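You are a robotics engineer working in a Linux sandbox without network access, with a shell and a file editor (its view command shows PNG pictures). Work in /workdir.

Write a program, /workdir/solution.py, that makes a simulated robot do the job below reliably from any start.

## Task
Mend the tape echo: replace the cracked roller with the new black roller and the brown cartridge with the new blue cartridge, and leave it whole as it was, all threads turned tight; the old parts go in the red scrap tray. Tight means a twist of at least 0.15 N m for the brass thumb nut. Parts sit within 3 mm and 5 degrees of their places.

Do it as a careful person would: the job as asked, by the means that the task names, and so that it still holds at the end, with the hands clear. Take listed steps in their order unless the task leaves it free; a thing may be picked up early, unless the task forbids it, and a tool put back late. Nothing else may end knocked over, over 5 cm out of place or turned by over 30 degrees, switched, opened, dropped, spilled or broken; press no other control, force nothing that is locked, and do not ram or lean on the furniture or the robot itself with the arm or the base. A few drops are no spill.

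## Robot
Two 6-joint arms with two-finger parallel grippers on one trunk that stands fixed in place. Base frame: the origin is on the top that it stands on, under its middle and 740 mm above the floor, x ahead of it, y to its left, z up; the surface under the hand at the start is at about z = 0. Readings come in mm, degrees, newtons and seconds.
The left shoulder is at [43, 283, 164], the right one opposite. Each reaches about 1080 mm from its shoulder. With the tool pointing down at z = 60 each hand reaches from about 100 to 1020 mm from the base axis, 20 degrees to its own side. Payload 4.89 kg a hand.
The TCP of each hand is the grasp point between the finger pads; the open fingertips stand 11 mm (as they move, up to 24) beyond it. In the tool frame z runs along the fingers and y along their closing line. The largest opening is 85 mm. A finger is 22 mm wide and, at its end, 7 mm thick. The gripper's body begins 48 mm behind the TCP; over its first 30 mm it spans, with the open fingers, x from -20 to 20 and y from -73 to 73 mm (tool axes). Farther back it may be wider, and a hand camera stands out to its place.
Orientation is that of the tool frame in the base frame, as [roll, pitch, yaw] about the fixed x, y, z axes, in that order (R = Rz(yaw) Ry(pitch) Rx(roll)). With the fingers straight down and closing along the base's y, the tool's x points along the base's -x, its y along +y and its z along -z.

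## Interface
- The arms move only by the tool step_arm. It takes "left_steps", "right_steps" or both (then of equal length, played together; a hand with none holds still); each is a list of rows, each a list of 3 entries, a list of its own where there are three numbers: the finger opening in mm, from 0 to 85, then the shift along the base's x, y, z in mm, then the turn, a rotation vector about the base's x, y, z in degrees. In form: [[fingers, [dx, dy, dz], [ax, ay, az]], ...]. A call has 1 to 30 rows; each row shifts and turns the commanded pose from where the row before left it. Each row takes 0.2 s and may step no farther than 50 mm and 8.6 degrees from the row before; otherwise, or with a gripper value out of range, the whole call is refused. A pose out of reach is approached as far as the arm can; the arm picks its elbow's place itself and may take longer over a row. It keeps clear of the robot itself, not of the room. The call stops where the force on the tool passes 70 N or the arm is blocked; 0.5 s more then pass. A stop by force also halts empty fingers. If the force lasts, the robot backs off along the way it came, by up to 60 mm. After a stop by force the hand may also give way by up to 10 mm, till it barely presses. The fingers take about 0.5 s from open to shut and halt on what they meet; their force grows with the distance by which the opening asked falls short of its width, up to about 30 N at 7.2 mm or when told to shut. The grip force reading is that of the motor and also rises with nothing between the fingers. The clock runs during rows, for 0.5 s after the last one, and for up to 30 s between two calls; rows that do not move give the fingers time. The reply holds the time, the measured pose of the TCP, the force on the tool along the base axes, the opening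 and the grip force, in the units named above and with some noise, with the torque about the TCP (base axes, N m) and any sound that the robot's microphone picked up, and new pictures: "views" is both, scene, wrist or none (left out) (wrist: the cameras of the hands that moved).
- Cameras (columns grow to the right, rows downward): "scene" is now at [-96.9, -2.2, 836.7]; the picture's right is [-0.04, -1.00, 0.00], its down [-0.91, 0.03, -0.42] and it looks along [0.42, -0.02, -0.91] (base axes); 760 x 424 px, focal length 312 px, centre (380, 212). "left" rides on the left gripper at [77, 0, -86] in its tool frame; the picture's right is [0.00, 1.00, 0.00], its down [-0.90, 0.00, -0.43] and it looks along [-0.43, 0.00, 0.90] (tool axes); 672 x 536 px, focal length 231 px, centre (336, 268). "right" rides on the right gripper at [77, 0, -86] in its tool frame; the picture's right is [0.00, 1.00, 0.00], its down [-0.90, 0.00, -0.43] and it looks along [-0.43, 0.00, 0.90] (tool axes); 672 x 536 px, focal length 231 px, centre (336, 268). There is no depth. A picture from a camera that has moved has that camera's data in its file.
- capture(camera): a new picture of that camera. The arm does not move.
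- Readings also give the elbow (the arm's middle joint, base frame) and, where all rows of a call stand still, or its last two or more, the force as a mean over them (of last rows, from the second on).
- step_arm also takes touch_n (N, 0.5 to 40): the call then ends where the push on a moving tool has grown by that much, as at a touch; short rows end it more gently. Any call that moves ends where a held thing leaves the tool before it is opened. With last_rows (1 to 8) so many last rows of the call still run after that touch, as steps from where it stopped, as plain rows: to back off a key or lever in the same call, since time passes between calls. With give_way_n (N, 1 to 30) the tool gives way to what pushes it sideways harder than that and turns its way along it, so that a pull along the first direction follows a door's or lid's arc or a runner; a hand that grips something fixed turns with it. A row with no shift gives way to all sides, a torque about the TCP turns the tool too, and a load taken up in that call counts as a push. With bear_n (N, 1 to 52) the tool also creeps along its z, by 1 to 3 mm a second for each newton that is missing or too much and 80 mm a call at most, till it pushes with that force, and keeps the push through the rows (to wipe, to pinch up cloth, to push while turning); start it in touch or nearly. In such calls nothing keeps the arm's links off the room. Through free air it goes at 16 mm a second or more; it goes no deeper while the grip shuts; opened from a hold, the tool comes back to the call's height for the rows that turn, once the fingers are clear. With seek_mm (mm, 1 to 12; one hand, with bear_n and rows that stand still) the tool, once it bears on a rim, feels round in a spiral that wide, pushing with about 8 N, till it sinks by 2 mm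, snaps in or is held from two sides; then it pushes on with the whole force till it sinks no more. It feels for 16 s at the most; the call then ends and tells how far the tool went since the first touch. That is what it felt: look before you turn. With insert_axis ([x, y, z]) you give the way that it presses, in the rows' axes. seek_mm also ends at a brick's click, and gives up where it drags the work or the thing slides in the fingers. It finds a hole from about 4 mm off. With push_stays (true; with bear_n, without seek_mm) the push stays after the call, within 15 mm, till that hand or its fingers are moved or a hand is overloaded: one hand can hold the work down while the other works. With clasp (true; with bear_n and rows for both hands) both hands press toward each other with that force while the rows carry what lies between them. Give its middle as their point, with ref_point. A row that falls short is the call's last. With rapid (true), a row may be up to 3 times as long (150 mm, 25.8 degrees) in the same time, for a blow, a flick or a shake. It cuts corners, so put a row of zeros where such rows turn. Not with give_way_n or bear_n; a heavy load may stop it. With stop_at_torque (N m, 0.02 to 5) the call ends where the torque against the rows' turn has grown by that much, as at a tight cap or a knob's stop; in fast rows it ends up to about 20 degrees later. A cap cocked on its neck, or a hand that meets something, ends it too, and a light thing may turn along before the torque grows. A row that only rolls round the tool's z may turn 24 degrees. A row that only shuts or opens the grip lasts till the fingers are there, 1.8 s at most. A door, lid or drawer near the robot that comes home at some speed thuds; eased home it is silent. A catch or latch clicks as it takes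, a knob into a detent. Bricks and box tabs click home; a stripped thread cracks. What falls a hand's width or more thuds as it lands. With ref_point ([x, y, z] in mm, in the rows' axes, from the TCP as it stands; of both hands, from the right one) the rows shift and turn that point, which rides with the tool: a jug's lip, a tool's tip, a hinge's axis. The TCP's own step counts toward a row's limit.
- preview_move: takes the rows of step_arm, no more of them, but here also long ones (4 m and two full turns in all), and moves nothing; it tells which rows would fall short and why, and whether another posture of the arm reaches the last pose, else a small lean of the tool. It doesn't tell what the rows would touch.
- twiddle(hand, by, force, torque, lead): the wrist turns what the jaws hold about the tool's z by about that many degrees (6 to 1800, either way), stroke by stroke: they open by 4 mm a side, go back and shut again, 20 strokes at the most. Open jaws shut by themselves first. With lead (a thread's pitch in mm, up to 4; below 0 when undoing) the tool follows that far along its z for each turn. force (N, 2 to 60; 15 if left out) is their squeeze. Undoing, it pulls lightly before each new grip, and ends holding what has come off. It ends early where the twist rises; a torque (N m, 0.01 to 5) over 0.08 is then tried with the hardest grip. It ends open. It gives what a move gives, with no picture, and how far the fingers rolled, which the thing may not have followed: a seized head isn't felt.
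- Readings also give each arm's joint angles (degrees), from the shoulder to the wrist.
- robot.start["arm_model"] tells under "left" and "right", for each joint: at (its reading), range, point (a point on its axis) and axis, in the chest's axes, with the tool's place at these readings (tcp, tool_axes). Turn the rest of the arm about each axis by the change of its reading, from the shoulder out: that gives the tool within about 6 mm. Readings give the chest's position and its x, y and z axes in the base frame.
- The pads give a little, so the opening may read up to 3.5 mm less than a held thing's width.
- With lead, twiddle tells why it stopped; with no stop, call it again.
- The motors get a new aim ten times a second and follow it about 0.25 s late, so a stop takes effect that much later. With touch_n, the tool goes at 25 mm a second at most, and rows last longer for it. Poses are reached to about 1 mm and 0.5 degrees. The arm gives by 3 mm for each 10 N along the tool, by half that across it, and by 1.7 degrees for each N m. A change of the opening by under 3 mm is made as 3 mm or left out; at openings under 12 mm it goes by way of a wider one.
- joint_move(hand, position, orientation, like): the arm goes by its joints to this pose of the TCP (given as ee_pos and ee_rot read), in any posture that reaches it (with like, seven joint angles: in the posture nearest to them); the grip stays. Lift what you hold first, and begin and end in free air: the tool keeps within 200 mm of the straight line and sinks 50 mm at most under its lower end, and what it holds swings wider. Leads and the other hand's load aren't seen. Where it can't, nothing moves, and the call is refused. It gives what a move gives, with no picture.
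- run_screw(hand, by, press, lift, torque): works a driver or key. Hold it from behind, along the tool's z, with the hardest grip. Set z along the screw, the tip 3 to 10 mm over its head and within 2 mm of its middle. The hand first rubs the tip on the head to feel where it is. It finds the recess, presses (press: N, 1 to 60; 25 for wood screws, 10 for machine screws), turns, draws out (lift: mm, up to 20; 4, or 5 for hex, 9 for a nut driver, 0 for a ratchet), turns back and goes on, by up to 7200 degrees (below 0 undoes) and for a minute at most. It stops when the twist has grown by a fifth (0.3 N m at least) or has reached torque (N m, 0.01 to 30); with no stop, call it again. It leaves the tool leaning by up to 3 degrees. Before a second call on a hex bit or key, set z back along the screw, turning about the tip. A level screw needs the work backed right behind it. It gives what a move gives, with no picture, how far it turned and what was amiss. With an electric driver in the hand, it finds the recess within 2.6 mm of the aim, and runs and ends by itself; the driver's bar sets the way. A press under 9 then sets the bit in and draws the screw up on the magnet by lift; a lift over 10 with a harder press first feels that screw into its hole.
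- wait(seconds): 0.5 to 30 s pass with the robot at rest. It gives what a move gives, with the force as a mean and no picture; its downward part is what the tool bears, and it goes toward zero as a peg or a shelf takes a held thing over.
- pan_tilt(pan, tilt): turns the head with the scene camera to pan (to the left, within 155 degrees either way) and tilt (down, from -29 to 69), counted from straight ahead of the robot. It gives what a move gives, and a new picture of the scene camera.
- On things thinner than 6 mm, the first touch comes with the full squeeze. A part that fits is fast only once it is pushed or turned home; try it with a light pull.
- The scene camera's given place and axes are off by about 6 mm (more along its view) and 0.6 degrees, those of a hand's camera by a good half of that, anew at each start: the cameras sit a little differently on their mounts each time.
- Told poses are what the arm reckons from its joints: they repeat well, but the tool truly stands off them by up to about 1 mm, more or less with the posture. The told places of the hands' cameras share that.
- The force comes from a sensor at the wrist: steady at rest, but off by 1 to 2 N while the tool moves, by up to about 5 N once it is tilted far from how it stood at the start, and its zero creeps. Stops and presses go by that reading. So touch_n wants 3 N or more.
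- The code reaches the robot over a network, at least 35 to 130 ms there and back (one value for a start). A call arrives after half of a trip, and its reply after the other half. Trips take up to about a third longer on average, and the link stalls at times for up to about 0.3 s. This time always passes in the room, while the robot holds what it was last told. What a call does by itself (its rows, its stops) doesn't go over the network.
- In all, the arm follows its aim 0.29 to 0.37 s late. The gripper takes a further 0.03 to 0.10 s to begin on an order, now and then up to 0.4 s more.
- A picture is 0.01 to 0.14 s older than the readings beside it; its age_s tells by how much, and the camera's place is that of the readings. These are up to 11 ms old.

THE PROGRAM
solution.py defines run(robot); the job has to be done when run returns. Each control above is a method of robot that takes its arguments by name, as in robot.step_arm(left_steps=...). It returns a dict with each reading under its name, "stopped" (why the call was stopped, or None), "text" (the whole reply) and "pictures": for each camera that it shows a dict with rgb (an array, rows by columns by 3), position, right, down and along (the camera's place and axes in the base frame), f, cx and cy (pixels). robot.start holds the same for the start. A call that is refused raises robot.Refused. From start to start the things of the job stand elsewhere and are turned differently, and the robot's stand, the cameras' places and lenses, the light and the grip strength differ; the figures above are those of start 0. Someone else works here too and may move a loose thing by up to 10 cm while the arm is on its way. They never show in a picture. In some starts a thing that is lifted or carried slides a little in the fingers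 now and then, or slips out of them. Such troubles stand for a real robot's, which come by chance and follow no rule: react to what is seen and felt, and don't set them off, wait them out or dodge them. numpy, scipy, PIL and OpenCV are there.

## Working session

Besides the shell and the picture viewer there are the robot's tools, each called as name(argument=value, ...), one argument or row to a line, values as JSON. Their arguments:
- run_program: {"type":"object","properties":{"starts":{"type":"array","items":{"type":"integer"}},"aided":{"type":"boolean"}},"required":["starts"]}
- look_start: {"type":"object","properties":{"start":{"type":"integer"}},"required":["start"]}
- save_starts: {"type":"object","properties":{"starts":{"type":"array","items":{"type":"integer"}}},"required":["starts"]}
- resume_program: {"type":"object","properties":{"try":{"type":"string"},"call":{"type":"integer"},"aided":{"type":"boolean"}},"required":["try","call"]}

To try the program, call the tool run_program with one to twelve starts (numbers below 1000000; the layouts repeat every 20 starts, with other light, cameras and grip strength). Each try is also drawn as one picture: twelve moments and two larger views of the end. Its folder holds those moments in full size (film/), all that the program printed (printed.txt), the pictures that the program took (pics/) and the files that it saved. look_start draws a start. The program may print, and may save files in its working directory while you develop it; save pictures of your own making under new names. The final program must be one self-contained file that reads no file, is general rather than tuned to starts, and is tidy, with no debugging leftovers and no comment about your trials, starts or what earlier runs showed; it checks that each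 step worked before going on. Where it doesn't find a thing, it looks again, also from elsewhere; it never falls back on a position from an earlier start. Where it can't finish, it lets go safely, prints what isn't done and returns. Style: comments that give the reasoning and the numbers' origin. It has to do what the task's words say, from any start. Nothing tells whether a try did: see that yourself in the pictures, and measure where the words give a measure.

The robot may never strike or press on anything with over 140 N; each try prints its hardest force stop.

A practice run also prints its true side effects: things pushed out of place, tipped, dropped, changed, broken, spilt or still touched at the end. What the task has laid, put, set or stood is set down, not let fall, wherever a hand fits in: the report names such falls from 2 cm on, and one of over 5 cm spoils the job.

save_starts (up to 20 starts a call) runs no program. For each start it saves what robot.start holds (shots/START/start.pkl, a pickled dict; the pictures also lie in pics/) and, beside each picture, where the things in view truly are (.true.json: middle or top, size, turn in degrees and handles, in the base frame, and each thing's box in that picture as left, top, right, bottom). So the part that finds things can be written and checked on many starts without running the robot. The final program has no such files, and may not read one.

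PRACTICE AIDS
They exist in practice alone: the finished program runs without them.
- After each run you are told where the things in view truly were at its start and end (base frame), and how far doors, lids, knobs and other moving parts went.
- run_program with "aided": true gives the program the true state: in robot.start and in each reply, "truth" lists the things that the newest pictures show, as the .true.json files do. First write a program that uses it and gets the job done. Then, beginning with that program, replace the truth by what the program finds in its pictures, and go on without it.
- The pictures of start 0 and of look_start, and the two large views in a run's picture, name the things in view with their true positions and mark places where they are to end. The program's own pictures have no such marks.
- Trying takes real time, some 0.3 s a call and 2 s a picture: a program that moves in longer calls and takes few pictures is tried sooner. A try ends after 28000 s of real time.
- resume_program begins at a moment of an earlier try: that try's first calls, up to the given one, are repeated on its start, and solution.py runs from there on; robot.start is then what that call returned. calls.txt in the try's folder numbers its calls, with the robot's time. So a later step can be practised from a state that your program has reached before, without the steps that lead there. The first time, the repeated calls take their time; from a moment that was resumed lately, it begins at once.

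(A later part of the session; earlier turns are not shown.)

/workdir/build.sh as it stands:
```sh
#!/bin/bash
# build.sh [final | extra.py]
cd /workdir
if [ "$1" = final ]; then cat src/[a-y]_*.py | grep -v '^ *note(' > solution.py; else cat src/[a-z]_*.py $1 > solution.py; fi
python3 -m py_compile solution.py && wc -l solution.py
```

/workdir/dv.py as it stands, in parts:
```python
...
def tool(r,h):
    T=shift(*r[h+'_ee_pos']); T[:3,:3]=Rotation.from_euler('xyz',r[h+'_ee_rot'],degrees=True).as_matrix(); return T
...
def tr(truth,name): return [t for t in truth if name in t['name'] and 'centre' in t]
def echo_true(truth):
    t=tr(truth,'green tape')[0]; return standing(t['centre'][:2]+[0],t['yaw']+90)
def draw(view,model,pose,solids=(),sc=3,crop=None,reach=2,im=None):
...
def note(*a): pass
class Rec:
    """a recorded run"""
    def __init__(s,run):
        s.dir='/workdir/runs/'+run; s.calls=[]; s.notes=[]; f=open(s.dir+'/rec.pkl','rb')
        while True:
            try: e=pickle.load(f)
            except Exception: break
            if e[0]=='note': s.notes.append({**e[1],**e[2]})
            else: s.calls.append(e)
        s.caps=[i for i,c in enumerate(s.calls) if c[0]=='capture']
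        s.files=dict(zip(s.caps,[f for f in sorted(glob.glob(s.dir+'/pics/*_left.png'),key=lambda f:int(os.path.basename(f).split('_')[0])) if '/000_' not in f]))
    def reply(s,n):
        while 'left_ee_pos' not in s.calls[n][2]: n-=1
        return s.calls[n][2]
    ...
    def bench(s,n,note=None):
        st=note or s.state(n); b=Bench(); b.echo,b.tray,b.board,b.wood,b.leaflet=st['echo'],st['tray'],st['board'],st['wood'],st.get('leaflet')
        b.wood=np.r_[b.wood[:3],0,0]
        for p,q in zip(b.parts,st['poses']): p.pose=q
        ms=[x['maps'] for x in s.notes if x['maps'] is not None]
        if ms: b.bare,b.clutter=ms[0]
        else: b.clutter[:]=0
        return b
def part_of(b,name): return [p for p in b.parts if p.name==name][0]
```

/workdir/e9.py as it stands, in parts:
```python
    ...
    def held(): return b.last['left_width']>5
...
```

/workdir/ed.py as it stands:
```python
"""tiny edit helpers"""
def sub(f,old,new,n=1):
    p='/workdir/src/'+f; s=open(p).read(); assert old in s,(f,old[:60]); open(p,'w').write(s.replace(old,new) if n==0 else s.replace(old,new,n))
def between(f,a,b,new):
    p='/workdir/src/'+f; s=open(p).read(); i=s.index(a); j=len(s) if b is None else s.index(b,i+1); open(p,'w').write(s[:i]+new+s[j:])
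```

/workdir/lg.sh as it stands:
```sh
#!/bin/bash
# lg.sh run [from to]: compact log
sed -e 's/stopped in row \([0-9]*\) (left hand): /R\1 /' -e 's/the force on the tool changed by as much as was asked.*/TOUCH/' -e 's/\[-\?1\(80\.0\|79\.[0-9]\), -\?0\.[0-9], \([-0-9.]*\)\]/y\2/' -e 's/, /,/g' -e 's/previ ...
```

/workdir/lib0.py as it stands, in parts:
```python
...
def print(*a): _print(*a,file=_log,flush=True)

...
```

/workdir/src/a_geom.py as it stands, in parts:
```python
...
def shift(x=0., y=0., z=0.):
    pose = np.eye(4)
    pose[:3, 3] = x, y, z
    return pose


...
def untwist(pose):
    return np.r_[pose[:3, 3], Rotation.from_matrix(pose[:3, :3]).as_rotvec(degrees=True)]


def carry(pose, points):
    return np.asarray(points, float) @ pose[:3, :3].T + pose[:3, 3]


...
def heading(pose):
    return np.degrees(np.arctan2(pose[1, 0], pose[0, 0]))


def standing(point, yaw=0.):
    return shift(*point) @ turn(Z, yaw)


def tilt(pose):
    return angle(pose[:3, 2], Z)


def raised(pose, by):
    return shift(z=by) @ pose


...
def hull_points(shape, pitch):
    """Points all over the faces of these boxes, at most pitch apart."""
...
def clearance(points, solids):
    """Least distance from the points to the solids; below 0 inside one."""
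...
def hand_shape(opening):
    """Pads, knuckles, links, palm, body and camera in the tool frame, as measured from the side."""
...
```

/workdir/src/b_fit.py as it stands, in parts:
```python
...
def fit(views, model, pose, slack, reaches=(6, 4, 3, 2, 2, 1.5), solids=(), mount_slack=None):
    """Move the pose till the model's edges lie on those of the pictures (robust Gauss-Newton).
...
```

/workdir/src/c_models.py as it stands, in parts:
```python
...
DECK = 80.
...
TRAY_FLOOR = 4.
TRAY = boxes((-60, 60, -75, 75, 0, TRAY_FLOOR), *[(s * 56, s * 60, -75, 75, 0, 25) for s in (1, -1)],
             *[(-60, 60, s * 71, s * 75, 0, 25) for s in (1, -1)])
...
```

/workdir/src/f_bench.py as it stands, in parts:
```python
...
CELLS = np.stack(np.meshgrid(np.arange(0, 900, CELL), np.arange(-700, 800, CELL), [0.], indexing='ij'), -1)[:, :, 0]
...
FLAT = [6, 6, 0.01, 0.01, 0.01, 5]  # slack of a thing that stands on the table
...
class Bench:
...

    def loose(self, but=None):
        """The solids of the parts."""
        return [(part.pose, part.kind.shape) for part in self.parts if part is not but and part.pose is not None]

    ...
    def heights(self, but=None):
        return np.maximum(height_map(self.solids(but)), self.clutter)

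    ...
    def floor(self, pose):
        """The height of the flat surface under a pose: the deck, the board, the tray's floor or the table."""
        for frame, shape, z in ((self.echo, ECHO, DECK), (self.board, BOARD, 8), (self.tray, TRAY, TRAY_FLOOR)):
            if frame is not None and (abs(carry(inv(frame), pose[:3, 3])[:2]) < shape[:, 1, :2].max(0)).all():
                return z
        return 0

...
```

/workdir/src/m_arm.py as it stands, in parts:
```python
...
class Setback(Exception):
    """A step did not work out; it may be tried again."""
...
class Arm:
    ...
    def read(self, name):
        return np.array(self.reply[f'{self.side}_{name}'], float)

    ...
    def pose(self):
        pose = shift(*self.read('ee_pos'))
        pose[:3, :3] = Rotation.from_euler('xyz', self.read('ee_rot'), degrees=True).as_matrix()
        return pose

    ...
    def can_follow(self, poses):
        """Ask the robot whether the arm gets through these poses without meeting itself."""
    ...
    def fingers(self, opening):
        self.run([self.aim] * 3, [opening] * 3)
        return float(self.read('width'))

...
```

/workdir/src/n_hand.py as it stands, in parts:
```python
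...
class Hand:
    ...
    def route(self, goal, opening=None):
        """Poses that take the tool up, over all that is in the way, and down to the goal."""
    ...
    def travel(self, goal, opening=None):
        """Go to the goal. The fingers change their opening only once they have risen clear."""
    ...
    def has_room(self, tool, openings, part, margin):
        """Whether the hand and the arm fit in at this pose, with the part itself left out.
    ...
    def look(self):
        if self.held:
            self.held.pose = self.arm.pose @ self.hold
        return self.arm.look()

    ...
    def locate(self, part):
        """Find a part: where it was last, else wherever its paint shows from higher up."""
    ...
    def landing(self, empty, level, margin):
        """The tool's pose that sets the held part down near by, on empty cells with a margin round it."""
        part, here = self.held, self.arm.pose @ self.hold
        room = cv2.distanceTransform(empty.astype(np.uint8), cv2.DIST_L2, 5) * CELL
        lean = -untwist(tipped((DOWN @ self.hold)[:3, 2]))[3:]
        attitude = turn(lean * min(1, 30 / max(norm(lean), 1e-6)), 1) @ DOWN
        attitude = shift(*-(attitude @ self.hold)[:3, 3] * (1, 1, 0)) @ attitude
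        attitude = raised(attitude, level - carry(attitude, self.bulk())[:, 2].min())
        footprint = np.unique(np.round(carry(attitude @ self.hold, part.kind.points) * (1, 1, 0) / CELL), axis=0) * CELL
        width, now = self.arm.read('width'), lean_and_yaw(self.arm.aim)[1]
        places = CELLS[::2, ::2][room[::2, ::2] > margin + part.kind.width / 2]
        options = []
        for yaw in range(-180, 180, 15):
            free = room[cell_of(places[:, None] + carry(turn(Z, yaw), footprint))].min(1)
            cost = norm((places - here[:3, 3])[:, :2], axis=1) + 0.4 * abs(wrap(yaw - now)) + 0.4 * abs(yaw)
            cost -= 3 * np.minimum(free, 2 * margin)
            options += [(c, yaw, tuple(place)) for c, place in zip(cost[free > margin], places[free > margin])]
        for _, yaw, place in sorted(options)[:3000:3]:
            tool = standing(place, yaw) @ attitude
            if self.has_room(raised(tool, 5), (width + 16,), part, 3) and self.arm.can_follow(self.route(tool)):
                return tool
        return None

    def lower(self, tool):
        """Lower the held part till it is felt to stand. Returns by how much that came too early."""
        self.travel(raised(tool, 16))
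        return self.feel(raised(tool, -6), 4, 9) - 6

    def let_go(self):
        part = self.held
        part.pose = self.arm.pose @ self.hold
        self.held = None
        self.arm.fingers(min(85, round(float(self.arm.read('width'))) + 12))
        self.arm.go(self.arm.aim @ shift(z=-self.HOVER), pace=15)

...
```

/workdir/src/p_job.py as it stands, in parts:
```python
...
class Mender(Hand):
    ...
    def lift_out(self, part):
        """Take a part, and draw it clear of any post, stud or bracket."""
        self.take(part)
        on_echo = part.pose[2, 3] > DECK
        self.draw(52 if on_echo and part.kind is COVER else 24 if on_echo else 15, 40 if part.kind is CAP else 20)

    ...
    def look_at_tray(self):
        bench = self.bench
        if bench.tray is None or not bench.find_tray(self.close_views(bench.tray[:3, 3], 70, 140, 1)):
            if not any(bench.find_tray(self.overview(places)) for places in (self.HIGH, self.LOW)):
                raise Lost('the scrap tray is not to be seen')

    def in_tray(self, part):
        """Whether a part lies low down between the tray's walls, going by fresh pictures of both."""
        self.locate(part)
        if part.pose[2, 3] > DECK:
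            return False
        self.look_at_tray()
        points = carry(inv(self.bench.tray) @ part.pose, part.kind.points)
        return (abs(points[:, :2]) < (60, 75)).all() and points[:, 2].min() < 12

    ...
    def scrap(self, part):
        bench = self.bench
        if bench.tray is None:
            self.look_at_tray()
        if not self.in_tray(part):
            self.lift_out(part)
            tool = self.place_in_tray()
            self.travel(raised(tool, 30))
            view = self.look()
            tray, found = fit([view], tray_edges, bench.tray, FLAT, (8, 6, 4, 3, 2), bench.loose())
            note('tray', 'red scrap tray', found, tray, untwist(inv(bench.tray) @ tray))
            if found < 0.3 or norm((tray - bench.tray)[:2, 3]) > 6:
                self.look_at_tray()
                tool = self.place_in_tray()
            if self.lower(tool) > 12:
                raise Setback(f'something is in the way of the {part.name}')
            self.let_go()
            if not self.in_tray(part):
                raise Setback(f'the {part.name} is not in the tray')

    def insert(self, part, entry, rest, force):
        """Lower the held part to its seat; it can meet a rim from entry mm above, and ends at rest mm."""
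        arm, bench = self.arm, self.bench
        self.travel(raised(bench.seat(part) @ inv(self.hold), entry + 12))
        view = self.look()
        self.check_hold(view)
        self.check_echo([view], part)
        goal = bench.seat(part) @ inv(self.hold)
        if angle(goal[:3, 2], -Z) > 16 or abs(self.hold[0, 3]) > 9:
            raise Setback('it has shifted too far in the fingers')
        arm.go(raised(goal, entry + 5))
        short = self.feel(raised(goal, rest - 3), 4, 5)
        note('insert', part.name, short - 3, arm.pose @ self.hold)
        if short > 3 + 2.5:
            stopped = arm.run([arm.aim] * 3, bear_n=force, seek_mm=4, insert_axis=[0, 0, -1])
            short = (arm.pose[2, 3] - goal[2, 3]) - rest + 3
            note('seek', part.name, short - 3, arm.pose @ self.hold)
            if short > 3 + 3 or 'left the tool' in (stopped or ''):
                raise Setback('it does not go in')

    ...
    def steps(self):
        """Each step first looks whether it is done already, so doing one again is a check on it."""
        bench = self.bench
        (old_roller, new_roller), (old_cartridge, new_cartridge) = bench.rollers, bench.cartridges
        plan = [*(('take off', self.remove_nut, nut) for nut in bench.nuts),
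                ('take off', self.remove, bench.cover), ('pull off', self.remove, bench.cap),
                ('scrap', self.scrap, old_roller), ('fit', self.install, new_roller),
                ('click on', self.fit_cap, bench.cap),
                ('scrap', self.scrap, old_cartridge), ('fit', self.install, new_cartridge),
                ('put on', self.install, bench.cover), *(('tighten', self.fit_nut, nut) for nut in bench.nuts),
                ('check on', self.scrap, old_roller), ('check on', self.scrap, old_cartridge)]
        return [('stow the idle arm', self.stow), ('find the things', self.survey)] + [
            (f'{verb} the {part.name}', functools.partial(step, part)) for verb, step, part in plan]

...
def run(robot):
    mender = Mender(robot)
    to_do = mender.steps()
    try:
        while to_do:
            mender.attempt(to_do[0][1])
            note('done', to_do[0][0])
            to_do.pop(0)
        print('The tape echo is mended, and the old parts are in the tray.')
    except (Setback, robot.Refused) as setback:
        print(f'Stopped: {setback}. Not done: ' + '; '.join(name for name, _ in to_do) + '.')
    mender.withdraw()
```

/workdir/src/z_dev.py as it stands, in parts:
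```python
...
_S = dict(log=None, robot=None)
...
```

```bash
cd /workdir && python3 - <<'E'
from dv import *
import glob
r=Rec('037_start143'); last=None
for i,(name,k,rep) in enumerate(r.calls):
    t=tr(rep.get('truth') or [],'red scrap tray')
    if t and (last is None or norm(np.array(t[0]['centre'])-last)>1.5):
        print(i,name,t[0]['centre'],r.reply(i)['left_ee_pos'],r.reply(i)['time_s']); last=np.array(t[0]['centre'])
# big things that moved in any run
for d in sorted(glob.glob('runs/0[23]*_start*')):
    if not os.path.exists(d+'/rec.pkl'): continue
    r=Rec(d[5:]); out=[]
    for key in ('green tape','red scrap tray','spares board','leaflet','napkin','t-shirt'):
        cs=[t['centre'] for c in r.calls for t in tr(c[2].get('truth') or [],key)[:1]]
        if cs and norm(np.array(cs[0])-cs[-1])>4: out.append((key,round(norm(np.array(cs[0])-cs[-1]))))
    if out: print(d[5:],out)
E
./lg.sh 037_start143 | grep -n "tray" | cut -c1-160
```

```text
0 start [323.0, -228.0, 13.0] [486.0, 281.4, 407.4] 0.0
347 step_arm [326.0, -212.0, 13.0] [320.0, -236.5, 33.2] 546.6
024_start12 [('leaflet', 124)]
024_start9 [('green tape', 4)]
037_start143 [('red scrap tray', 16)]
180: * 237 tray red scrap tray 0.66 [ 322.3 -226. -0. ] yaw -26.7 | err [ -0.7 2. -13. ] t0 y-117.0 [-1.72 0.03 -0. 0. 0. -0.98]
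266: * 343 tray red scrap tray 0.67 [ 321.2 -225.9 -0. ] yaw -27.1 | err [ -1.8 2.1 -13. ] t0 y-117.0 [-1.54 0.16 0. -0. -0. -0.59]
461:PRINT The tape echo is mended,and the old parts are in the tray.
```

```bash
cd /workdir && ./lg.sh 037_start143 330 362 | cut -c1-170; python3 - <<'E'
from dv import *
r=Rec('037_start143')
for i in range(340,349):
    name,k,rep=r.calls[i]
    t=rep.get('truth') or []
    print(i,name,[(x['name'][:14],x['centre'],x.get('tilt'),x.get('yaw')) for x in t if 'centre' in x and any(s in x['name'] for s in('red scrap','brown','cracked'))])
E
```

```text
332 t527 step 6 [316.6,61.5,149.4] y177.3 F [-0.4,0.0,0.1] w 64.5 
 * 333 confirm brown cartridge 0.85 [316.7 61.4 88.3] yaw -2.4 | err [ 0.7 -0.6 -1.7] t0 y-93.0
334 t529 step 2 [316.3,61.6,140.7] y177.3 F [-0.3,0.2,0.2] w 64.5 
335 t531 step 8 touch_n=6 [316.7,61.3,109.3] y177.3 F [-0.3,0.1,0.2] w 64.5 
 * 336 confirm brown cartridge 0.89 [316.8 61.6 88.3] yaw -2.8 | err [ 0.8 -0.4 -1.7] t0 y-93.0
337 t533 step 3 [316.7,61.3,109.6] y177.3 F [-0.1,0.0,3.2] w 50.0 
 * 338 hold brown cartridge 0.92 [317. 61.9 87.9] tilt 0.1 yaw -2.7 | err [ 1. -0.1 -2.1] t0 y-93.0 [ 0.24 0.53 -0.37 0.05 -0. 0.1 ]
339 t535 step 7 touch_n=20 [316.3,61.7,133.3] y177.3 F [-0.3,-0.3,-0.8] w 50.0 
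342 t541 step 24 [319.7,-236.1,66.0] y179.8 F [-0.1,0.1,-0.4] w 50.0 
 * 343 tray red scrap tray 0.67 [ 321.2 -225.9 -0. ] yaw -27.1 | err [ -1.8 2.1 -13. ] t0 y-117.0 [-1.54 0.16 0. -0. -0. -0.59]
345 t543 step 6 [319.8,-235.5,51.5] y179.9 F [-0.3,0.1,0.0] w 50.0 
346 t545 step 6 touch_n=4 [320.0,-236.5,33.2] y179.9 F [-0.4,-0.6,0.8] w 50.0 R6 TOUCH
347 t547 step 3 [320.0,-236.5,33.2] y179.9 F [-0.2,-0.3,0.3] w 61.9 
348 t548 step 4 [319.9,-236.2,73.3] y179.9 F [-0.2,-0.3,-0.7] w 61.9 
350 t550 step 4 [319.8,-236.5,77.1] y179.9 F [0.1,-0.1,-0.5] w 84.8 
353 t552 step 4 [389.9,-236.0,111.8] y179.9 F [-0.8,-0.5,-0.3] w 84.8 
 * 354 inspect brown cartridge 0.89 [ 321.3 -231.8 13. ] yaw 0.7 | err [ 0.3 -0.8 -1. ] t0 y-89.0
356 t555 step 10 [322.1,-226.1,139.7] y-120.2 F [-0.2,-0.4,-0.6] w 84.8 
 * 357 done scrap the brown cartridge 
359 t561 step 19 [323.0,325.0,81.5] y179.9 F [-0.1,-0.8,0.0] w 84.8 
362 t564 step 10 [323.3,325.1,81.5] y-120.3 F [-0.5,-0.4,0.1] w 84.8 
340 preview_move [('cracked roller', [320.0, -188.0, 11.0], 0, -75.0), ('brown cartridg', [315.0, 62.0, 114.0], 0, -93.0), ('red scrap tray', [323.0, -228.0, 13.0], 0, -117.0)]
341 preview_move [('cracked roller', [320.0, -188.0, 11.0], 0, -75.0), ('brown cartridg', [315.0, 62.0, 114.0], 0, -93.0), ('red scrap tray', [323.0, -228.0, 13.0], 0, -117.0)]
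342 step_arm [('cracked roller', [320.0, -188.0, 11.0], 0, -75.0), ('brown cartridg', [319.0, -236.0, 47.0], 0, -90.0), ('red scrap tray', [323.0, -228.0, 13.0], 0, -117.0)]
343 capture [('cracked roller', [320.0, -188.0, 11.0], 0, -75.0), ('brown cartridg', [319.0, -236.0, 47.0], 0, -90.0), ('red scrap tray', [323.0, -228.0, 13.0], 0, -117.0)]
344 preview_move [('cracked roller', [320.0, -188.0, 11.0], 0, -75.0), ('brown cartridg', [319.0, -236.0, 47.0], 0, -90.0), ('red scrap tray', [323.0, -228.0, 13.0], 0, -117.0)]
345 step_arm [('cracked roller', [320.0, -188.0, 11.0], 0, -75.0), ('brown cartridg', [319.0, -235.0, 32.0], 0, -90.0), ('red scrap tray', [323.0, -228.0, 13.0], 0, -117.0)]
346 step_arm [('cracked roller', [320.0, -188.0, 11.0], 0, -75.0), ('brown cartridg', [319.0, -236.0, 14.0], 0, -90.0), ('red scrap tray', [323.0, -228.0, 13.0], 0, -117.0)]
347 step_arm [('cracked roller', [326.0, -161.0, 11.0], 180, 68.0), ('brown cartridg', [321.0, -231.0, 14.0], 0, -89.0), ('red scrap tray', [326.0, -212.0, 13.0], 0, -117.0)]
348 step_arm [('cracked roller', [326.0, -161.0, 11.0], 180, 68.0), ('brown cartridg', [321.0, -231.0, 14.0], 0, -89.0), ('red scrap tray', [326.0, -212.0, 13.0], 0, -117.0)]
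```

```bash
cd /workdir && ./lg.sh 037_start143 236 252 | cut -c1-150; python3 - <<'E'
from dv import *
r=Rec('037_start143')
st=[x for x in r.notes if x['n']==343][0]; b=r.bench(343,st)
print([(p.name,p.pose[:3,3].round(1),round(tilt(p.pose))) for p in b.parts if p.pose is not None])
T=tool(r.reply(346),'left'); print(T[:3,3],st['hold'][:3,3])
for o in (50,62,66):
  for up in (0,5):
    pts=carry(raised(T,up),hull_points(hand_shape(o),7)); print(o,up,pts[:,2].min().round(1),[round(clearance(pts,[s]),1) for s in [(b.rollers[0].pose,b.rollers[0].kind.shape),(b.tray,TRAY)]])
print(r.calls[346][2]['text'][-600:]); print(r.calls[347][2]['text'][-600:])
E
```

```text
236 t407 step 16 [320.4,-188.4,60.2] y179.6 F [-0.2,-0.1,-0.3] w 23.9 
 * 237 tray red scrap tray 0.66 [ 322.3 -226. -0. ] yaw -26.7 | err [ -0.7 2. -13. ] t0 y-117.0 [-1.72 0.03 -0. 0. 0. -0.98]
239 t409 step 6 [320.1,-188.0,45.7] y179.6 F [-0.1,0.1,-0.1] w 23.9 
240 t411 step 6 touch_n=4 [320.5,-188.5,28.0] y179.6 F [0.0,0.2,0.3] w 23.9 R6 TOUCH
241 t412 step 3 [320.5,-188.5,27.9] y179.6 F [-0.1,-0.1,0.0] w 35.9 
242 t414 step 4 [319.6,-188.4,67.9] y179.6 F [-0.1,-0.2,-1.0] w 35.9 
244 t416 step 6 [319.8,-188.0,72.9] y-179.9 F [-0.1,-0.2,-0.4] w 85.3 
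247 t418 step 5 [389.7,-188.1,108.0] y-179.9 F [-0.5,-0.5,-0.6] w 85.3 
 * 248 inspect cracked roller 0.81 [ 320.2 -188.5 10. ] yaw -0.4 | err [ 0.2 -0.5 -1. ] t0 y-75.0
250 t422 step 10 [322.9,-225.9,139.6] y-119.5 F [0.1,-0.2,-0.7] w 85.3 
 * 251 done scrap the cracked roller 
[('left thumb nut', array([448.9, 308.6,   8.2]), 0), ('right thumb nut', array([ 208.3, -187.7,    8.2]), 0), ('cover', array([367.7, 492. ,  47.4]), 0), ('red cap', array([296.3,  -7.7, 100.4]), 0), ('cracked roller', array([ 320.2, -188.5,   10. ]), 0), ('new roller', array([296.9,  -7.3,  86.6]), 0), ('brown cartridge', array([ 319.7, -236.1,   44.7]), 0), ('blue cartridge', array([323.5, 324.6,  17. ]), 0)]
[ 320.  -236.5   33.2] [-0.05  0.   21.32]
50 0 11.9 [np.float64(2.6), np.float64(7.9)]
50 5 16.9 [np.float64(2.7), np.float64(12.9)]
62 0 14.5 [np.float64(-1.8), np.float64(10.5)]
62 5 19.5 [np.float64(3.2), np.float64(15.5)]
66 0 15.5 [np.float64(-0.8), np.float64(11.5)]
66 5 20.5 [np.float64(4.2), np.float64(16.5)]
ight_ee_rot: [-179.9, -0.2, 9.9]
right_contact_force: [0.4, -0.2, 0.4]
right_wrist_torque: [0.03, 0.02, 0.01]
right_width: 85.3
right_grasp_force: 0.2
right_joint angles: [-159.9, 4.3, 0.0, 67.2, 71.2, 90.0, 10.2]
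right_elbow: [33.1, -436.9, 588.0]
left joints allow a turn about the tool's z of: [230.0, -110.0]
chest position: [0.0, 0.0, 164.0]
chest axes: [[1.0, 0.0, 0.0], [0.0, 1.0, 0.0], [0.0, 0.0, 1.0]]
head pan, tilt: [11.5, 63.9]
stopped in row 6 (left hand): the force on the tool changed by as much as was asked; the commanded pose now lies on the row's line, as far along as the tool got
ngles: [57.5, 39.1, 0.0, 84.8, 123.8, 90.0, 57.3]
left_elbow: [198.0, 189.9, 494.0]
right_ee_pos: [-365.6, -718.5, 469.8]
right_ee_rot: [-179.9, -0.2, 9.9]
right_contact_force: [0.4, 0.1, 0.1]
right_mean force: [0.46, -0.12, 0.23]
right_wrist_torque: [-0.01, 0.01, 0.01]
right_width: 85.3
right_grasp_force: 0.0
right_joint angles: [-159.9, 4.3, 0.0, 67.2, 71.2, 90.0, 10.2]
right_elbow: [33.1, -436.9, 588.0]
left joints allow a turn about the tool's z of: [230.0, -110.0]
chest position: [0.0, 0.0, 164.0]
chest axes: [[1.0, 0.0, 0.0], [0.0, 1.0, 0.0], [0.0, 0.0, 1.0]]
head pan, tilt: [11.5, 63.9]
```

```bash
cd /workdir && python3 - <<'E'
from dv import *
import glob
n=0
for d in sorted(glob.glob('runs/0[23]*_start*')):
    if not os.path.exists(d+'/rec.pkl') or int(d[5:8]) in (26,33,34,35): continue
    r=Rec(d[5:]); out=[]; n+=len(r.calls)>400
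    for i,(name,k,rep) in enumerate(r.calls):
        if 'left the tool' in (rep.get('stopped') or ''):
            prev=[x for x in r.notes if x['n']<i and x['held']]
            nxt=[x for x in r.notes if x['n']>i and x['tag']=='inspect' and x['score']>.6]
            if prev and nxt: out.append('%s z%d->z%d t%d'%(prev[-1]['held'].split()[-1],rep['left_ee_pos'][2],nxt[0]['pose'][2,3],tilt(nxt[0]['pose'])))
    if out: print(d[5:],out)
print(n)
E
```

```text
028_start0 ['roller z49->z14 t0']
031_start104 ['cartridge z86->z11 t166']
031_start110 ['cover z78->z47 t0']
031_start117 ['cover z145->z46 t0']
032_start118 ['nut z154->z124 t0', 'nut z154->z124 t0', 'nut z154->z124 t0', 'nut z153->z124 t0', 'nut z153->z124 t0']
032_start119 ['nut z154->z123 t0', 'nut z158->z123 t0', 'cartridge z123->z89 t0']
032_start133 ['cover z96->z46 t0', 'nut z92->z8 t0']
032_start136 ['roller z70->z13 t0', 'cartridge z111->z9 t0']
037_start141 ['nut z72->z8 t0']
037_start142 ['nut z60->z8 t0', 'nut z161->z8 t0']
037_start149 ['nut z70->z8 t0', 'roller z166->z87 t9', 'nut z102->z4 t179']
037_start152 ['cartridge z102->z10 t0']
49
```

```bash
cd /workdir && cat > /tmp/e.py <<'E'
import sys; sys.path.insert(0,'/workdir')
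from ed import *
sub('n_hand.py',"""        for _, yaw, place in sorted(options)[:3000:3]:
            tool = standing(place, yaw) @ attitude
            if self.has_room(raised(tool, 5), (width + 16,), part, 3) and self.arm.can_follow(self.route(tool)):
                return tool
""","""        opened = np.vstack([hull_points(hand_shape(width + spare), 7) for spare in (0, 14)])
        for _, yaw, place in sorted(options)[:3000:3]:
            tool = standing(place, yaw) @ attitude
            if clearance(carry(tool, opened), self.bench.loose(part)) < 4:
                continue
            if self.has_room(raised(tool, 5), (width + 16,), part, 3) and self.arm.can_follow(self.route(tool)):
                return tool
""")
sub('f_bench.py','''    def loose(self''','''    def in_tray(self, part):
        """Whether a part lies low down between the tray's walls."""
        points = carry(inv(self.tray) @ part.pose, part.kind.points)
        return (abs(points[:, :2]) < (60, 75)).all() and points[:, 2].min() < 12

    def loose(self''')
between('p_job.py',"    def in_tray(","    def insert(",'''    def must_leave_room(self, part):
        """The roller keeps to one end of the tray as long as the cartridge is still to come."""
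        return part.kind.is_round and not self.bench.in_tray(self.bench.cartridges[0])

    def is_scrapped(self, part):
        """Whether a part lies where it should in the tray, going by fresh pictures of both."""
        self.locate(part)
        if part.pose[2, 3] > DECK:
            return False
        self.look_at_tray()
        in_the_way = self.must_leave_room(part) and abs((inv(self.bench.tray) @ part.pose)[1, 3]) < 28
        return self.bench.in_tray(part) and not in_the_way

    def place_in_tray(self):
        """The tool's pose that lays the held part on the tray's floor."""
        bench = self.bench
        local = carry(inv(bench.tray), CELLS)
        empty = (abs(local[..., :2]) < (56, 71)).all(2) & (bench.heights(self.held) < TRAY_FLOOR + 1)
        if self.must_leave_room(self.held):
            empty &= local[..., 1] * np.sign(carry(inv(bench.tray), bench.echo[:3, 3])[1]) > 18
        for margin in (6, 3):
            tool = self.landing(empty, TRAY_FLOOR, margin)
            if tool is not None:
                return tool
        raise Setback('there is no room in the tray')

    def scrap(self, part):
        bench = self.bench
        if bench.tray is None:
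            self.look_at_tray()
        if not self.is_scrapped(part):
            self.lift_out(part)
            tool = self.place_in_tray()
            self.travel(raised(tool, 30))
            view = self.look()
            tray, found = fit([view], tray_edges, bench.tray, FLAT, (8, 6, 4, 3, 2), bench.loose())
            note('tray', 'red scrap tray', found, tray, untwist(inv(bench.tray) @ tray))
            if found < 0.3 or norm((tray - bench.tray)[:2, 3]) > 6:
                self.look_at_tray()
                tool = self.place_in_tray()
            if self.lower(tool) > 12:
                raise Setback(f'something is in the way of the {part.name}')
            self.let_go()
            if not self.is_scrapped(part):
                raise Setback(f'the {part.name} is not in the tray')

    def scrap_cartridge(self, cartridge):
        """Look first how the roller lies by now, since the cartridge needs most of the tray."""
        self.scrap(self.bench.rollers[0])
        self.scrap(cartridge)

''')
sub('p_job.py',"('scrap', self.scrap, old_cartridge), ('fit'","('scrap', self.scrap_cartridge, old_cartridge), ('fit'")
sub('p_job.py',"""    except (Setback, robot.Refused) as setback:
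        print(f'Stopped: {setback}. Not done: ' + '; '.join(name for name, _ in to_do) + '.')
""","""    except Exception as trouble:  # whatever it is, the hand has to let go safely
        note('trace', traceback.format_exc())
        print(f'Stopped: {trouble}. Not done: ' + '; '.join(name for name, _ in to_do) + '.')
""")
E
python3 /tmp/e.py && ./build.sh && awk 'length>120{print FILENAME": "FNR}' src/[a-y]*.py; python3 - <<'E'
from dv import *
import glob,time
# offline: is there room for the cartridge with the stricter check?
class Fake:
    def __init__(s,r): s.start=r.calls[0][2]
for d in sorted(glob.glob('runs/037_*')):
    r=Rec(d[5:]); m=Mender(Fake(r)); out=[]
    for name in ('cracked roller','brown cartridge'):
        x=[x for x in r.notes if x['tag']=='hold' and x['name']==name][-1]
        m.bench=r.bench(0,x); m.held=part_of(m.bench,name); m.hold=x['hold']; m.arm.reply=r.reply(x['n']); m.arm.aim=m.arm.pose; m.arm.can_follow=lambda p:True
        t=time.time()
        try: T=m.place_in_tray(); L=inv(m.bench.tray)@T@m.hold; out.append((L[:2,3].round(),round(heading(L)),round(time.time()-t,1)))
        except Setback as e: out.append(str(e))
    print(d[5:],out)
E
```

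```text
1931 solution.py
037_start141 ['there is no room in the tray', 'there is no room in the tray']
037_start142 ['there is no room in the tray', 'there is no room in the tray']
037_start143 ['there is no room in the tray', 'there is no room in the tray']
037_start144 ['there is no room in the tray', 'there is no room in the tray']
037_start145 ['there is no room in the tray', 'there is no room in the tray']
037_start146 ['there is no room in the tray', 'there is no room in the tray']
037_start147 ['there is no room in the tray', 'there is no room in the tray']
037_start148 ['there is no room in the tray', 'there is no room in the tray']
037_start149 ['there is no room in the tray', 'there is no room in the tray']
037_start150 ['there is no room in the tray', 'there is no room in the tray']
037_start151 ['there is no room in the tray', 'there is no room in the tray']
037_start152 ['there is no room in the tray', 'there is no room in the tray']
```

```bash
cd /workdir && sed -i 's/b.bare,b.clutter=ms\[0\]/b.bare,b.clutter=ms[-1]/' dv.py && cat > /tmp/t.py <<'E'
import sys; sys.path.insert(0,'/workdir')
from dv import *
import glob,time
class Fake:
    def __init__(s,r): s.start=r.calls[0][2]
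for d in sorted(glob.glob('runs/037_*')):
    r=Rec(d[5:]); m=Mender(Fake(r)); out=[]
    for name in ('cracked roller','brown cartridge','worst'):
        x=[x for x in r.notes if x['tag']=='hold' and x['name']==(name if name!='worst' else 'brown cartridge')][-1]
        m.bench=r.bench(0,x); m.held=part_of(m.bench,x['name']); m.hold=x['hold']; m.arm.reply=r.reply(x['n']); m.arm.aim=m.arm.pose; m.arm.can_follow=lambda p:True
        if name=='worst': m.bench.rollers[0].pose=m.bench.tray@shift(0,28,10.5)
        t=time.time()
        try: T=m.place_in_tray(); L=inv(m.bench.tray)@T@m.hold; out.append((L[:2,3].round().tolist(),round(heading(L)),round(time.time()-t,1)))
        except Setback as e: out.append(str(e))
    print(d[5:],out)
E
python3 /tmp/t.py
```

```text
037_start141 [([15.0, 35.0], -16, 0.6), ([1.0, -21.0], -3, 0.1), ([-8.0, -28.0], -78, 0.2)]
037_start142 [([-23.0, 40.0], -55, 0.5), ([-8.0, -13.0], -10, 0.1), ([-6.0, -29.0], -85, 0.1)]
037_start143 [([-13.0, 37.0], -4, 0.5), ([-9.0, -24.0], 41, 0.2), ([2.0, -27.0], 86, 0.2)]
037_start144 [([-19.0, 39.0], 0, 0.1), ([-10.0, -24.0], 1, 0.1), ([-10.0, -24.0], 91, 0.3)]
037_start145 [([-28.0, 35.0], -13, 0.3), ([7.0, -20.0], 2, 0.1), ([-0.0, -28.0], -88, 0.3)]
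037_start146 [([-13.0, 37.0], -12, 0.4), ([-1.0, -25.0], 2, 0.1), ([7.0, -26.0], -73, 0.2)]
037_start147 [([-2.0, 37.0], -26, 0.5), ([3.0, -21.0], -11, 0.1), ([2.0, -28.0], -86, 0.2)]
037_start148 [([-23.0, 39.0], 7, 0.2), ([-1.0, -19.0], 7, 0.1), ([-8.0, -22.0], 82, 0.2)]
037_start149 [([2.0, 37.0], 15, 0.4), ([-4.0, -23.0], 15, 0.1), ([-2.0, -31.0], -90, 0.2)]
037_start150 [([-29.0, 37.0], -19, 0.4), ([-1.0, -21.0], 12, 0.1), ([9.0, -27.0], 87, 0.2)]
037_start151 [([-16.0, 37.0], 7, 0.3), ([7.0, -24.0], 6, 0.1), ([-1.0, -25.0], 81, 0.2)]
037_start152 [([-24.0, 36.0], 33, 0.4), ([6.0, -21.0], 18, 0.1), ([-9.0, -25.0], 33, 0.3)]
```

```bash
cd /workdir && cat > drop.py <<'E'


# ======== development only: open the fingers in mid carry, to practise recovery ========
_travel = Hand.travel
def _travel2(s, goal, opening=None):
    if 'rng' not in _S:
        _S['rng'] = np.random.default_rng(int(abs(s.arm.robot.start['left_ee_pos'][0] * 10 + s.arm.robot.start['right_ee_pos'][1] * 1000))); _S['drops'] = 0
        _S['quiet'] = True
    rng = _S['rng']
    if s.held and _S['drops'] < 6:
        path = s.route(goal, opening)
        if len(path) > 9 and rng.random() < 0.33 and s.arm.can_follow(path):
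            k = int(rng.integers(1, len(path) - 2)); _S['drops'] += 1
            w = min(85, float(s.arm.read('width')) + 14)
            note('DROP', s.held.name, 0, path[k] @ s.hold)
            s.arm.run(path[:k + 2], [0.] * k + [w] * 2); s.arm.fingers(w); s.arm.run([s.arm.aim] * 3, [0.] * 3) if False else None
            s.arm.grip = 1.
            raise Setback('DROP')
    return _travel(s, goal, opening)
Hand.travel = _travel2
_run2 = run
def run(robot):
    _run2(robot)
    L = open('log.txt').read().splitlines()
    builtins.print(_S['drops'], 'drops;', [l[6:150] for l in L if l.startswith('PRINT') and 'again' not in l], sum('Trying' in l for l in L), 'retries')
E
./build.sh drop.py
```

```text
1956 solution.py
```

run_program(
  starts=[153,154,155,156,157,158,159,160],
  aided=true,
)

```text
start 153: the program ran to its end; ended at 1162 s after 773 calls; force stops 0; side effects: none; picture: runs/038_start153/film.png
truly, at the start (base frame, mm): green tape echo middle [199.0, -3.0, 65.0], turned -87.0 degrees; new black roller middle [254.0, 168.0, 15.0], turned -36.0 degrees; blue cartridge middle [356.0, 171.0, 17.0], turned 103.0 degrees; cream head cover middle [227.0, -1.0, 107.0], turned -87.0 degrees; brass thumb nut middle [223.0, 84.0, 122.0], turned -87.0 degrees; brass thumb nut middle [231.0, -86.0, 122.0], turned -87.0 degrees; scrap tray top [343.0, -252.0, 4.0], turned -87.0 degrees; green t-shirt middle [516.0, -397.0, 34.0], its own corners (two of the hem, then the upper outer ends) [[447.0, -397.0, 2.0], [504.0, -397.0, 1.0], [544.0, -491.0, 1.0], [457.0, -315.0, 5.0]], the middle of its top edge [607.0, -403.0, 2.0], 21% lying open; tape echo leaflet middle [536.0, -46.0, 133.0], turned -91.0 degrees; red scrap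 tray middle [343.0, -252.0, 13.0], turned -87.0 degrees; spares board middle [300.0, 230.0, 4.0], turned -90.0 degrees
truly, at the end (base frame, mm): green tape echo middle [199.0, -2.0, 65.0], turned -87.0 degrees; cream head cover middle [227.0, 0.0, 107.0], turned -87.0 degrees; brass thumb nut middle [223.0, 84.0, 122.0], turned -95.0 degrees; brass thumb nut middle [231.0, -86.0, 122.0], turned 30.0 degrees; cracked roller middle [376.0, -212.0, 11.0], turned 0.0 degrees; brown cartridge middle [328.0, -236.0, 14.0], turned -75.0 degrees; scrap tray top [343.0, -252.0, 4.0], turned -87.0 degrees
6 drops; ['The tape echo is mended, and the old parts are in the tray.'] 7 retries

start 154: the program ran to its end; ended at 1086 s after 619 calls; force stops 0; side effects: none; picture: runs/038_start154/film.png
truly, at the start (base frame, mm): green tape echo middle [249.0, -13.0, 65.0], turned -95.0 degrees; new black roller middle [250.0, 185.0, 15.0], turned -90.0 degrees; blue cartridge middle [202.0, 284.0, 18.0], turned 34.0 degrees; cream head cover middle [277.0, -15.0, 107.0], turned -95.0 degrees; brass thumb nut middle [285.0, 69.0, 122.0], turned -95.0 degrees; brass thumb nut middle [269.0, -100.0, 122.0], turned -95.0 degrees; scrap tray top [254.0, -271.0, 4.0], turned -92.0 degrees; tape echo leaflet middle [480.0, -20.0, 133.0], turned -90.0 degrees; green t-shirt middle [466.0, -397.0, 34.0], its own corners (two of the hem, then the upper outer ends) [[397.0, -397.0, 2.0], [454.0, -397.0, 1.0], [494.0, -491.0, 1.0], [407.0, -315.0, 5.0]], the middle of its top edge [557.0, -403.0, 2.0], 21% lying open; napkin middle [482.0, 362.0, 18.0], its own corners [[506.0, 471.0, 1.0], [462.0, 389.0, 2.0], [446.0, 230.0, 1.0], [534.0, 339.0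, 1.0]], 26% lying open
truly, at the end (base frame, mm): green tape echo middle [249.0, -13.0, 65.0], turned -95.0 degrees; cream head cover middle [277.0, -16.0, 107.0], turned -95.0 degrees; brass thumb nut middle [285.0, 69.0, 122.0], turned 44.0 degrees; brass thumb nut middle [269.0, -100.0, 122.0], turned 34.0 degrees; cracked roller middle [257.0, -236.0, 11.0], turned -90.0 degrees; brown cartridge middle [240.0, -292.0, 14.0], turned -75.0 degrees; scrap tray top [254.0, -271.0, 4.0], turned -92.0 degrees; tape echo leaflet middle [480.0, -20.0, 133.0], turned -90.0 degrees
1 drops; ['The tape echo is mended, and the old parts are in the tray.'] 1 retries

start 155: the program ran to its end; ended at 812 s after 367 calls; force stops 0; side effects: none; picture: runs/038_start155/film.png
truly, at the start (base frame, mm): green tape echo middle [235.0, -26.0, 65.0], turned -101.0 degrees; new black roller middle [368.0, 160.0, 15.0], turned -45.0 degrees; blue cartridge middle [343.0, 253.0, 18.0], turned -54.0 degrees; cream head cover middle [262.0, -31.0, 107.0], turned -101.0 degrees; brass thumb nut middle [278.0, 53.0, 122.0], turned -101.0 degrees; brass thumb nut middle [247.0, -115.0, 122.0], turned -101.0 degrees; scrap tray top [347.0, -279.0, 4.0], turned -103.0 degrees; tape echo leaflet middle [580.0, -20.0, 133.0], turned -90.0 degrees; green t-shirt middle [566.0, -397.0, 34.0], its own corners (two of the hem, then the upper outer ends) [[497.0, -397.0, 2.0], [554.0, -397.0, 1.0], [595.0, -491.0, 1.0], [507.0, -315.0, 5.0]], the middle of its top edge [657.0, -402.0, 2.0], 21% lying open; spares board middle [377.0, 226.0, 4.0], turned -90.0 degrees; napkin middle [582.0, 362.0, 18.0], its own corners [[606.0, 471.0, 1.0], [562.0,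 389.0, 2.0], [546.0, 230.0, 1.0], [634.0, 339.0, 1.0]], 26% lying open; red scrap tray middle [347.0, -279.0, 13.0], turned -103.0 degrees
truly, at the end (base frame, mm): green tape echo middle [235.0, -26.0, 65.0], turned -101.0 degrees; new black roller middle [298.0, 38.0, 87.0], turned -51.0 degrees; blue cartridge middle [343.0, 253.0, 18.0], turned -54.0 degrees; cream head cover middle [368.0, 436.0, 27.0], turned -90.0 degrees; red roller cap middle [408.0, -69.0, 6.0], turned -90.0 degrees; brass thumb nut middle [261.0, 167.0, 7.0], turned 79.0 degrees; brass thumb nut middle [407.0, -148.0, 7.0], turned -8.0 degrees; cracked roller middle [328.0, -237.0, 11.0], turned -89.0 degrees; brown cartridge middle [268.0, 1.0, 90.0], turned -101.0 degrees; scrap tray top [347.0, -279.0, 4.0], turned -103.0 degrees
3 drops; ['Stopped: too many setbacks. Not done: fit the new roller; click on the red cap; scrap the brown cartridge; fit the blue cartridge; put on the co'] 12 retries

start 156: the program ran to its end; ended at 596 s after 275 calls; force stops 0; side effects: none; picture: runs/038_start156/film.png
truly, at the start (base frame, mm): green tape echo middle [183.0, 46.0, 65.0], turned -88.0 degrees; new black roller middle [194.0, 260.0, 15.0], turned -3.0 degrees; blue cartridge middle [215.0, 355.0, 18.0], turned -16.0 degrees; cream head cover middle [211.0, 47.0, 107.0], turned -88.0 degrees; brass thumb nut middle [208.0, 132.0, 122.0], turned -88.0 degrees; brass thumb nut middle [215.0, -38.0, 122.0], turned -88.0 degrees; scrap tray top [222.0, -210.0, 4.0], turned -101.0 degrees; napkin middle [432.0, 412.0, 18.0], its own corners [[456.0, 521.0, 1.0], [412.0, 439.0, 2.0], [396.0, 280.0, 1.0], [484.0, 389.0, 1.0]], 26% lying open; tape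 echo leaflet middle [435.0, 0.0, 133.0], turned -89.0 degrees; green t-shirt middle [416.0, -347.0, 34.0], its own corners (two of the hem, then the upper outer ends) [[347.0, -347.0, 2.0], [404.0, -347.0, 1.0], [444.0, -441.0, 1.0], [357.0, -265.0, 5.0]], the middle of its top edge [507.0, -353.0, 2.0], 21% lying open; spares board middle [218.0, 285.0, 4.0], turned -79.0 degrees
truly, at the end (base frame, mm): green tape echo middle [183.0, 46.0, 65.0], turned -87.0 degrees; new black roller middle [194.0, 260.0, 15.0], turned -3.0 degrees; blue cartridge middle [215.0, 355.0, 18.0], turned -16.0 degrees; cream head cover middle [324.0, 247.0, 37.0], turned -90.0 degrees; red roller cap middle [196.0, 8.0, 102.0], turned -87.0 degrees; brass thumb nut middle [472.0, 309.0, 7.0], turned -23.0 degrees; cracked roller middle [196.0, 8.0, 90.0], turned -87.0 degrees; brown cartridge middle [210.0, 79.0, 90.0], turned -87.0 degrees; scrap tray top [222.0, -210.0, 4.0], turned -101.0 degrees; tape echo leaflet middle [437.0, 0.0, 133.0], turned -90.0 degrees
1 drops; ['Stopped: the cover is not to be seen. Not done: take off the cover; pull off the red cap; scrap the cracked roller; fit the new roller; click on'] 1 retries

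start 157: the program ran to its end; ended at 1340 s after 1962 calls; force stops 0; side effects: old loop was dropped, not set down; picture: runs/038_start157/film.png
truly, at the start (base frame, mm): green tape echo middle [233.0, 85.0, 65.0], turned -84.0 degrees; new black roller middle [301.0, 282.0, 13.0], turned -121.0 degrees; blue cartridge middle [262.0, 357.0, 18.0], turned -102.0 degrees; cream head cover middle [261.0, 88.0, 107.0], turned -84.0 degrees; brass thumb nut middle [252.0, 173.0, 122.0], turned -84.0 degrees; brass thumb nut middle [269.0, 4.0, 122.0], turned -84.0 degrees; scrap tray top [264.0, -176.0, 4.0], turned -118.0 degrees; tape echo leaflet middle [482.0, 68.0, 133.0], turned -90.0 degrees; napkin middle [482.0, 462.0, 18.0], its own corners [[506.0, 571.0, 1.0], [462.0, 489.0, 2.0], [446.0, 330.0, 1.0], [534.0, 439.0, 1.0]], 26% lying open; green t-shirt middle [466.0, -297.0, 34.0], its own corners (two of the hem, then the upper outer ends) [[397.0, -297.0, 2.0], [454.0, -297.0, 1.0], [494.0, -391.0, 1.0], [407.0, -215.0, 5.0]], the middle of its top edge [557.0, -303.0, 2.0], 21% lying open; red scrap tray middle [264.0, -176.0, 13.0], turned -118.0 degrees
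truly, at the end (base frame, mm): green tape echo middle [233.0, 85.0, 65.0], turned -84.0 degrees; new black roller middle [247.0, 49.0, 90.0], turned -104.0 degrees; blue cartridge middle [262.0, 357.0, 18.0], turned -102.0 degrees; cream head cover middle [364.0, 587.0, 27.0], turned -83.0 degrees; red roller cap middle [248.0, 49.0, 102.0], turned -91.0 degrees; brass thumb nut middle [351.0, 348.0, 7.0], turned -23.0 degrees; brass thumb nut middle [350.0, 450.0, 7.0], turned 91.0 degrees; cracked roller middle [279.0, -140.0, 11.0], turned -11.0 degrees; brown cartridge middle [396.0, 423.0, 11.0], turned -143.0 degrees; scrap tray top [264.0, -176.0, 4.0], turned -118.0 degrees; tape echo leaflet middle [482.0, 68.0, 133.0], turned -90.0 degrees
4 drops; ['Stopped: too many setbacks. Not done: scrap the brown cartridge; fit the blue cartridge; put on the cover; tighten the left thumb nut; tighten t'] 12 retries

start 158: the program ran to its end; ended at 943 s after 605 calls; force stops 0; side effects: none; picture: runs/038_start158/film.png
truly, at the start (base frame, mm): green tape echo middle [195.0, -53.0, 65.0], turned -91.0 degrees; new black roller middle [300.0, 125.0, 15.0], turned 27.0 degrees; blue cartridge middle [312.0, 230.0, 18.0], turned -74.0 degrees; cream head cover middle [223.0, -53.0, 107.0], turned -91.0 degrees; brass thumb nut middle [224.0, 32.0, 122.0], turned -91.0 degrees; brass thumb nut middle [221.0, -138.0, 122.0], turned -91.0 degrees; scrap tray top [324.0, -300.0, 4.0], turned -101.0 degrees; tape echo leaflet middle [532.0, -111.0, 133.0], turned -91.0 degrees; green t-shirt middle [516.0, -447.0, 34.0], its own corners (two of the hem, then the upper outer ends) [[447.0, -447.0, 2.0], [504.0, -447.0, 1.0], [544.0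, -541.0, 1.0], [457.0, -365.0, 5.0]], the middle of its top edge [607.0, -453.0, 2.0], 21% lying open; spares board middle [318.0, 179.0, 4.0], turned -94.0 degrees; napkin middle [532.0, 312.0, 18.0], its own corners [[556.0, 421.0, 1.0], [512.0, 339.0, 2.0], [496.0, 180.0, 1.0], [584.0, 289.0, 1.0]], 26% lying open
truly, at the end (base frame, mm): green tape echo middle [195.0, -53.0, 65.0], turned -91.0 degrees; cream head cover middle [223.0, -54.0, 107.0], turned -91.0 degrees; brass thumb nut middle [224.0, 32.0, 122.0], turned -47.0 degrees; brass thumb nut middle [221.0, -138.0, 122.0], turned 142.0 degrees; cracked roller middle [319.0, -260.0, 11.0], turned -89.0 degrees; brown cartridge middle [304.0, -316.0, 14.0], turned -105.0 degrees; scrap tray top [324.0, -300.0, 4.0], turned -101.0 degrees
1 drops; ['The tape echo is mended, and the old parts are in the tray.'] 1 retries

start 159: the program ran to its end; ended at 1195 s after 763 calls; force stops 0; side effects: none; picture: runs/038_start159/film.png
truly, at the start (base frame, mm): green tape echo middle [242.0, -67.0, 65.0], turned -91.0 degrees; new black roller middle [418.0, 112.0, 15.0], turned -5.0 degrees; blue cartridge middle [388.0, 223.0, 18.0], turned 86.0 degrees; cream head cover middle [270.0, -67.0, 107.0], turned -91.0 degrees; brass thumb nut middle [272.0, 18.0, 122.0], turned -91.0 degrees; brass thumb nut middle [269.0, -152.0, 122.0], turned -91.0 degrees; scrap tray top [392.0, -314.0, 4.0], turned -81.0 degrees; tape echo leaflet middle [630.0, -70.0, 133.0], turned -90.0 degrees; spares board middle [413.0, 178.0, 4.0], turned -77.0 degrees; napkin middle [632.0, 312.0, 18.0], its own corners [[656.0, 421.0, 1.0], [612.0, 339.0, 2.0], [596.0, 180.0, 1.0], [684.0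, 289.0, 1.0]], 26% lying open; red scrap tray middle [392.0, -314.0, 13.0], turned -81.0 degrees; green t-shirt middle [616.0, -447.0, 34.0], its own corners (two of the hem, then the upper outer ends) [[547.0, -447.0, 2.0], [604.0, -447.0, 1.0], [645.0, -541.0, 1.0], [557.0, -365.0, 5.0]], the middle of its top edge [707.0, -452.0, 2.0], 21% lying open
truly, at the end (base frame, mm): green tape echo middle [242.0, -67.0, 65.0], turned -91.0 degrees; cream head cover middle [270.0, -68.0, 107.0], turned -91.0 degrees; brass thumb nut middle [271.0, 18.0, 122.0], turned -22.0 degrees; brass thumb nut middle [269.0, -152.0, 122.0], turned -66.0 degrees; cracked roller middle [354.0, -283.0, 11.0], turned -2.0 degrees; brown cartridge middle [379.0, -311.0, 22.0], turned -89.0 degrees; scrap tray top [392.0, -314.0, 4.0], turned -81.0 degrees
5 drops; ['The tape echo is mended, and the old parts are in the tray.'] 5 retries

start 160: the program ran to its end; ended at 1298 s after 672 calls; force stops 0; side effects: none; picture: runs/038_start160/film.png
truly, at the start (base frame, mm): green tape echo middle [259.0, 18.0, 65.0], turned -96.0 degrees; new black roller middle [379.0, 260.0, 15.0], turned -101.0 degrees; blue cartridge middle [300.0, 354.0, 17.0], turned -74.0 degrees; cream head cover middle [287.0, 15.0, 107.0], turned -96.0 degrees; brass thumb nut middle [296.0, 99.0, 122.0], turned -96.0 degrees; brass thumb nut middle [277.0, -70.0, 122.0], turned -96.0 degrees; scrap tray top [314.0, -225.0, 4.0], turned -99.0 degrees; tape echo leaflet middle [580.0, 30.0, 133.0], turned -90.0 degrees; red scrap tray middle [314.0, -225.0, 13.0], turned -99.0 degrees; napkin middle [582.0, 412.0, 18.0], its own corners [[606.0, 521.0, 1.0], [562.0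, 439.0, 2.0], [546.0, 280.0, 1.0], [634.0, 389.0, 1.0]], 26% lying open; spares board middle [347.0, 288.0, 4.0], turned -97.0 degrees; green t-shirt middle [566.0, -347.0, 34.0], its own corners (two of the hem, then the upper outer ends) [[497.0, -347.0, 2.0], [554.0, -347.0, 1.0], [595.0, -441.0, 1.0], [507.0, -265.0, 5.0]], the middle of its top edge [657.0, -352.0, 2.0], 21% lying open
truly, at the end (base frame, mm): green tape echo middle [259.0, 18.0, 65.0], turned -96.0 degrees; cream head cover middle [286.0, 16.0, 107.0], turned -96.0 degrees; brass thumb nut middle [295.0, 100.0, 122.0], turned -51.0 degrees; brass thumb nut middle [469.0, -98.0, 7.0], turned 120.0 degrees; cracked roller middle [312.0, -179.0, 11.0], turned -149.0 degrees; brown cartridge middle [320.0, -236.0, 14.0], turned -105.0 degrees; scrap tray top [314.0, -225.0, 4.0], turned -99.0 degrees
3 drops; ['Stopped: too many setbacks. Not done: tighten the right thumb nut; check on the cracked roller; check on the brown cartridge.'] 13 retries
```

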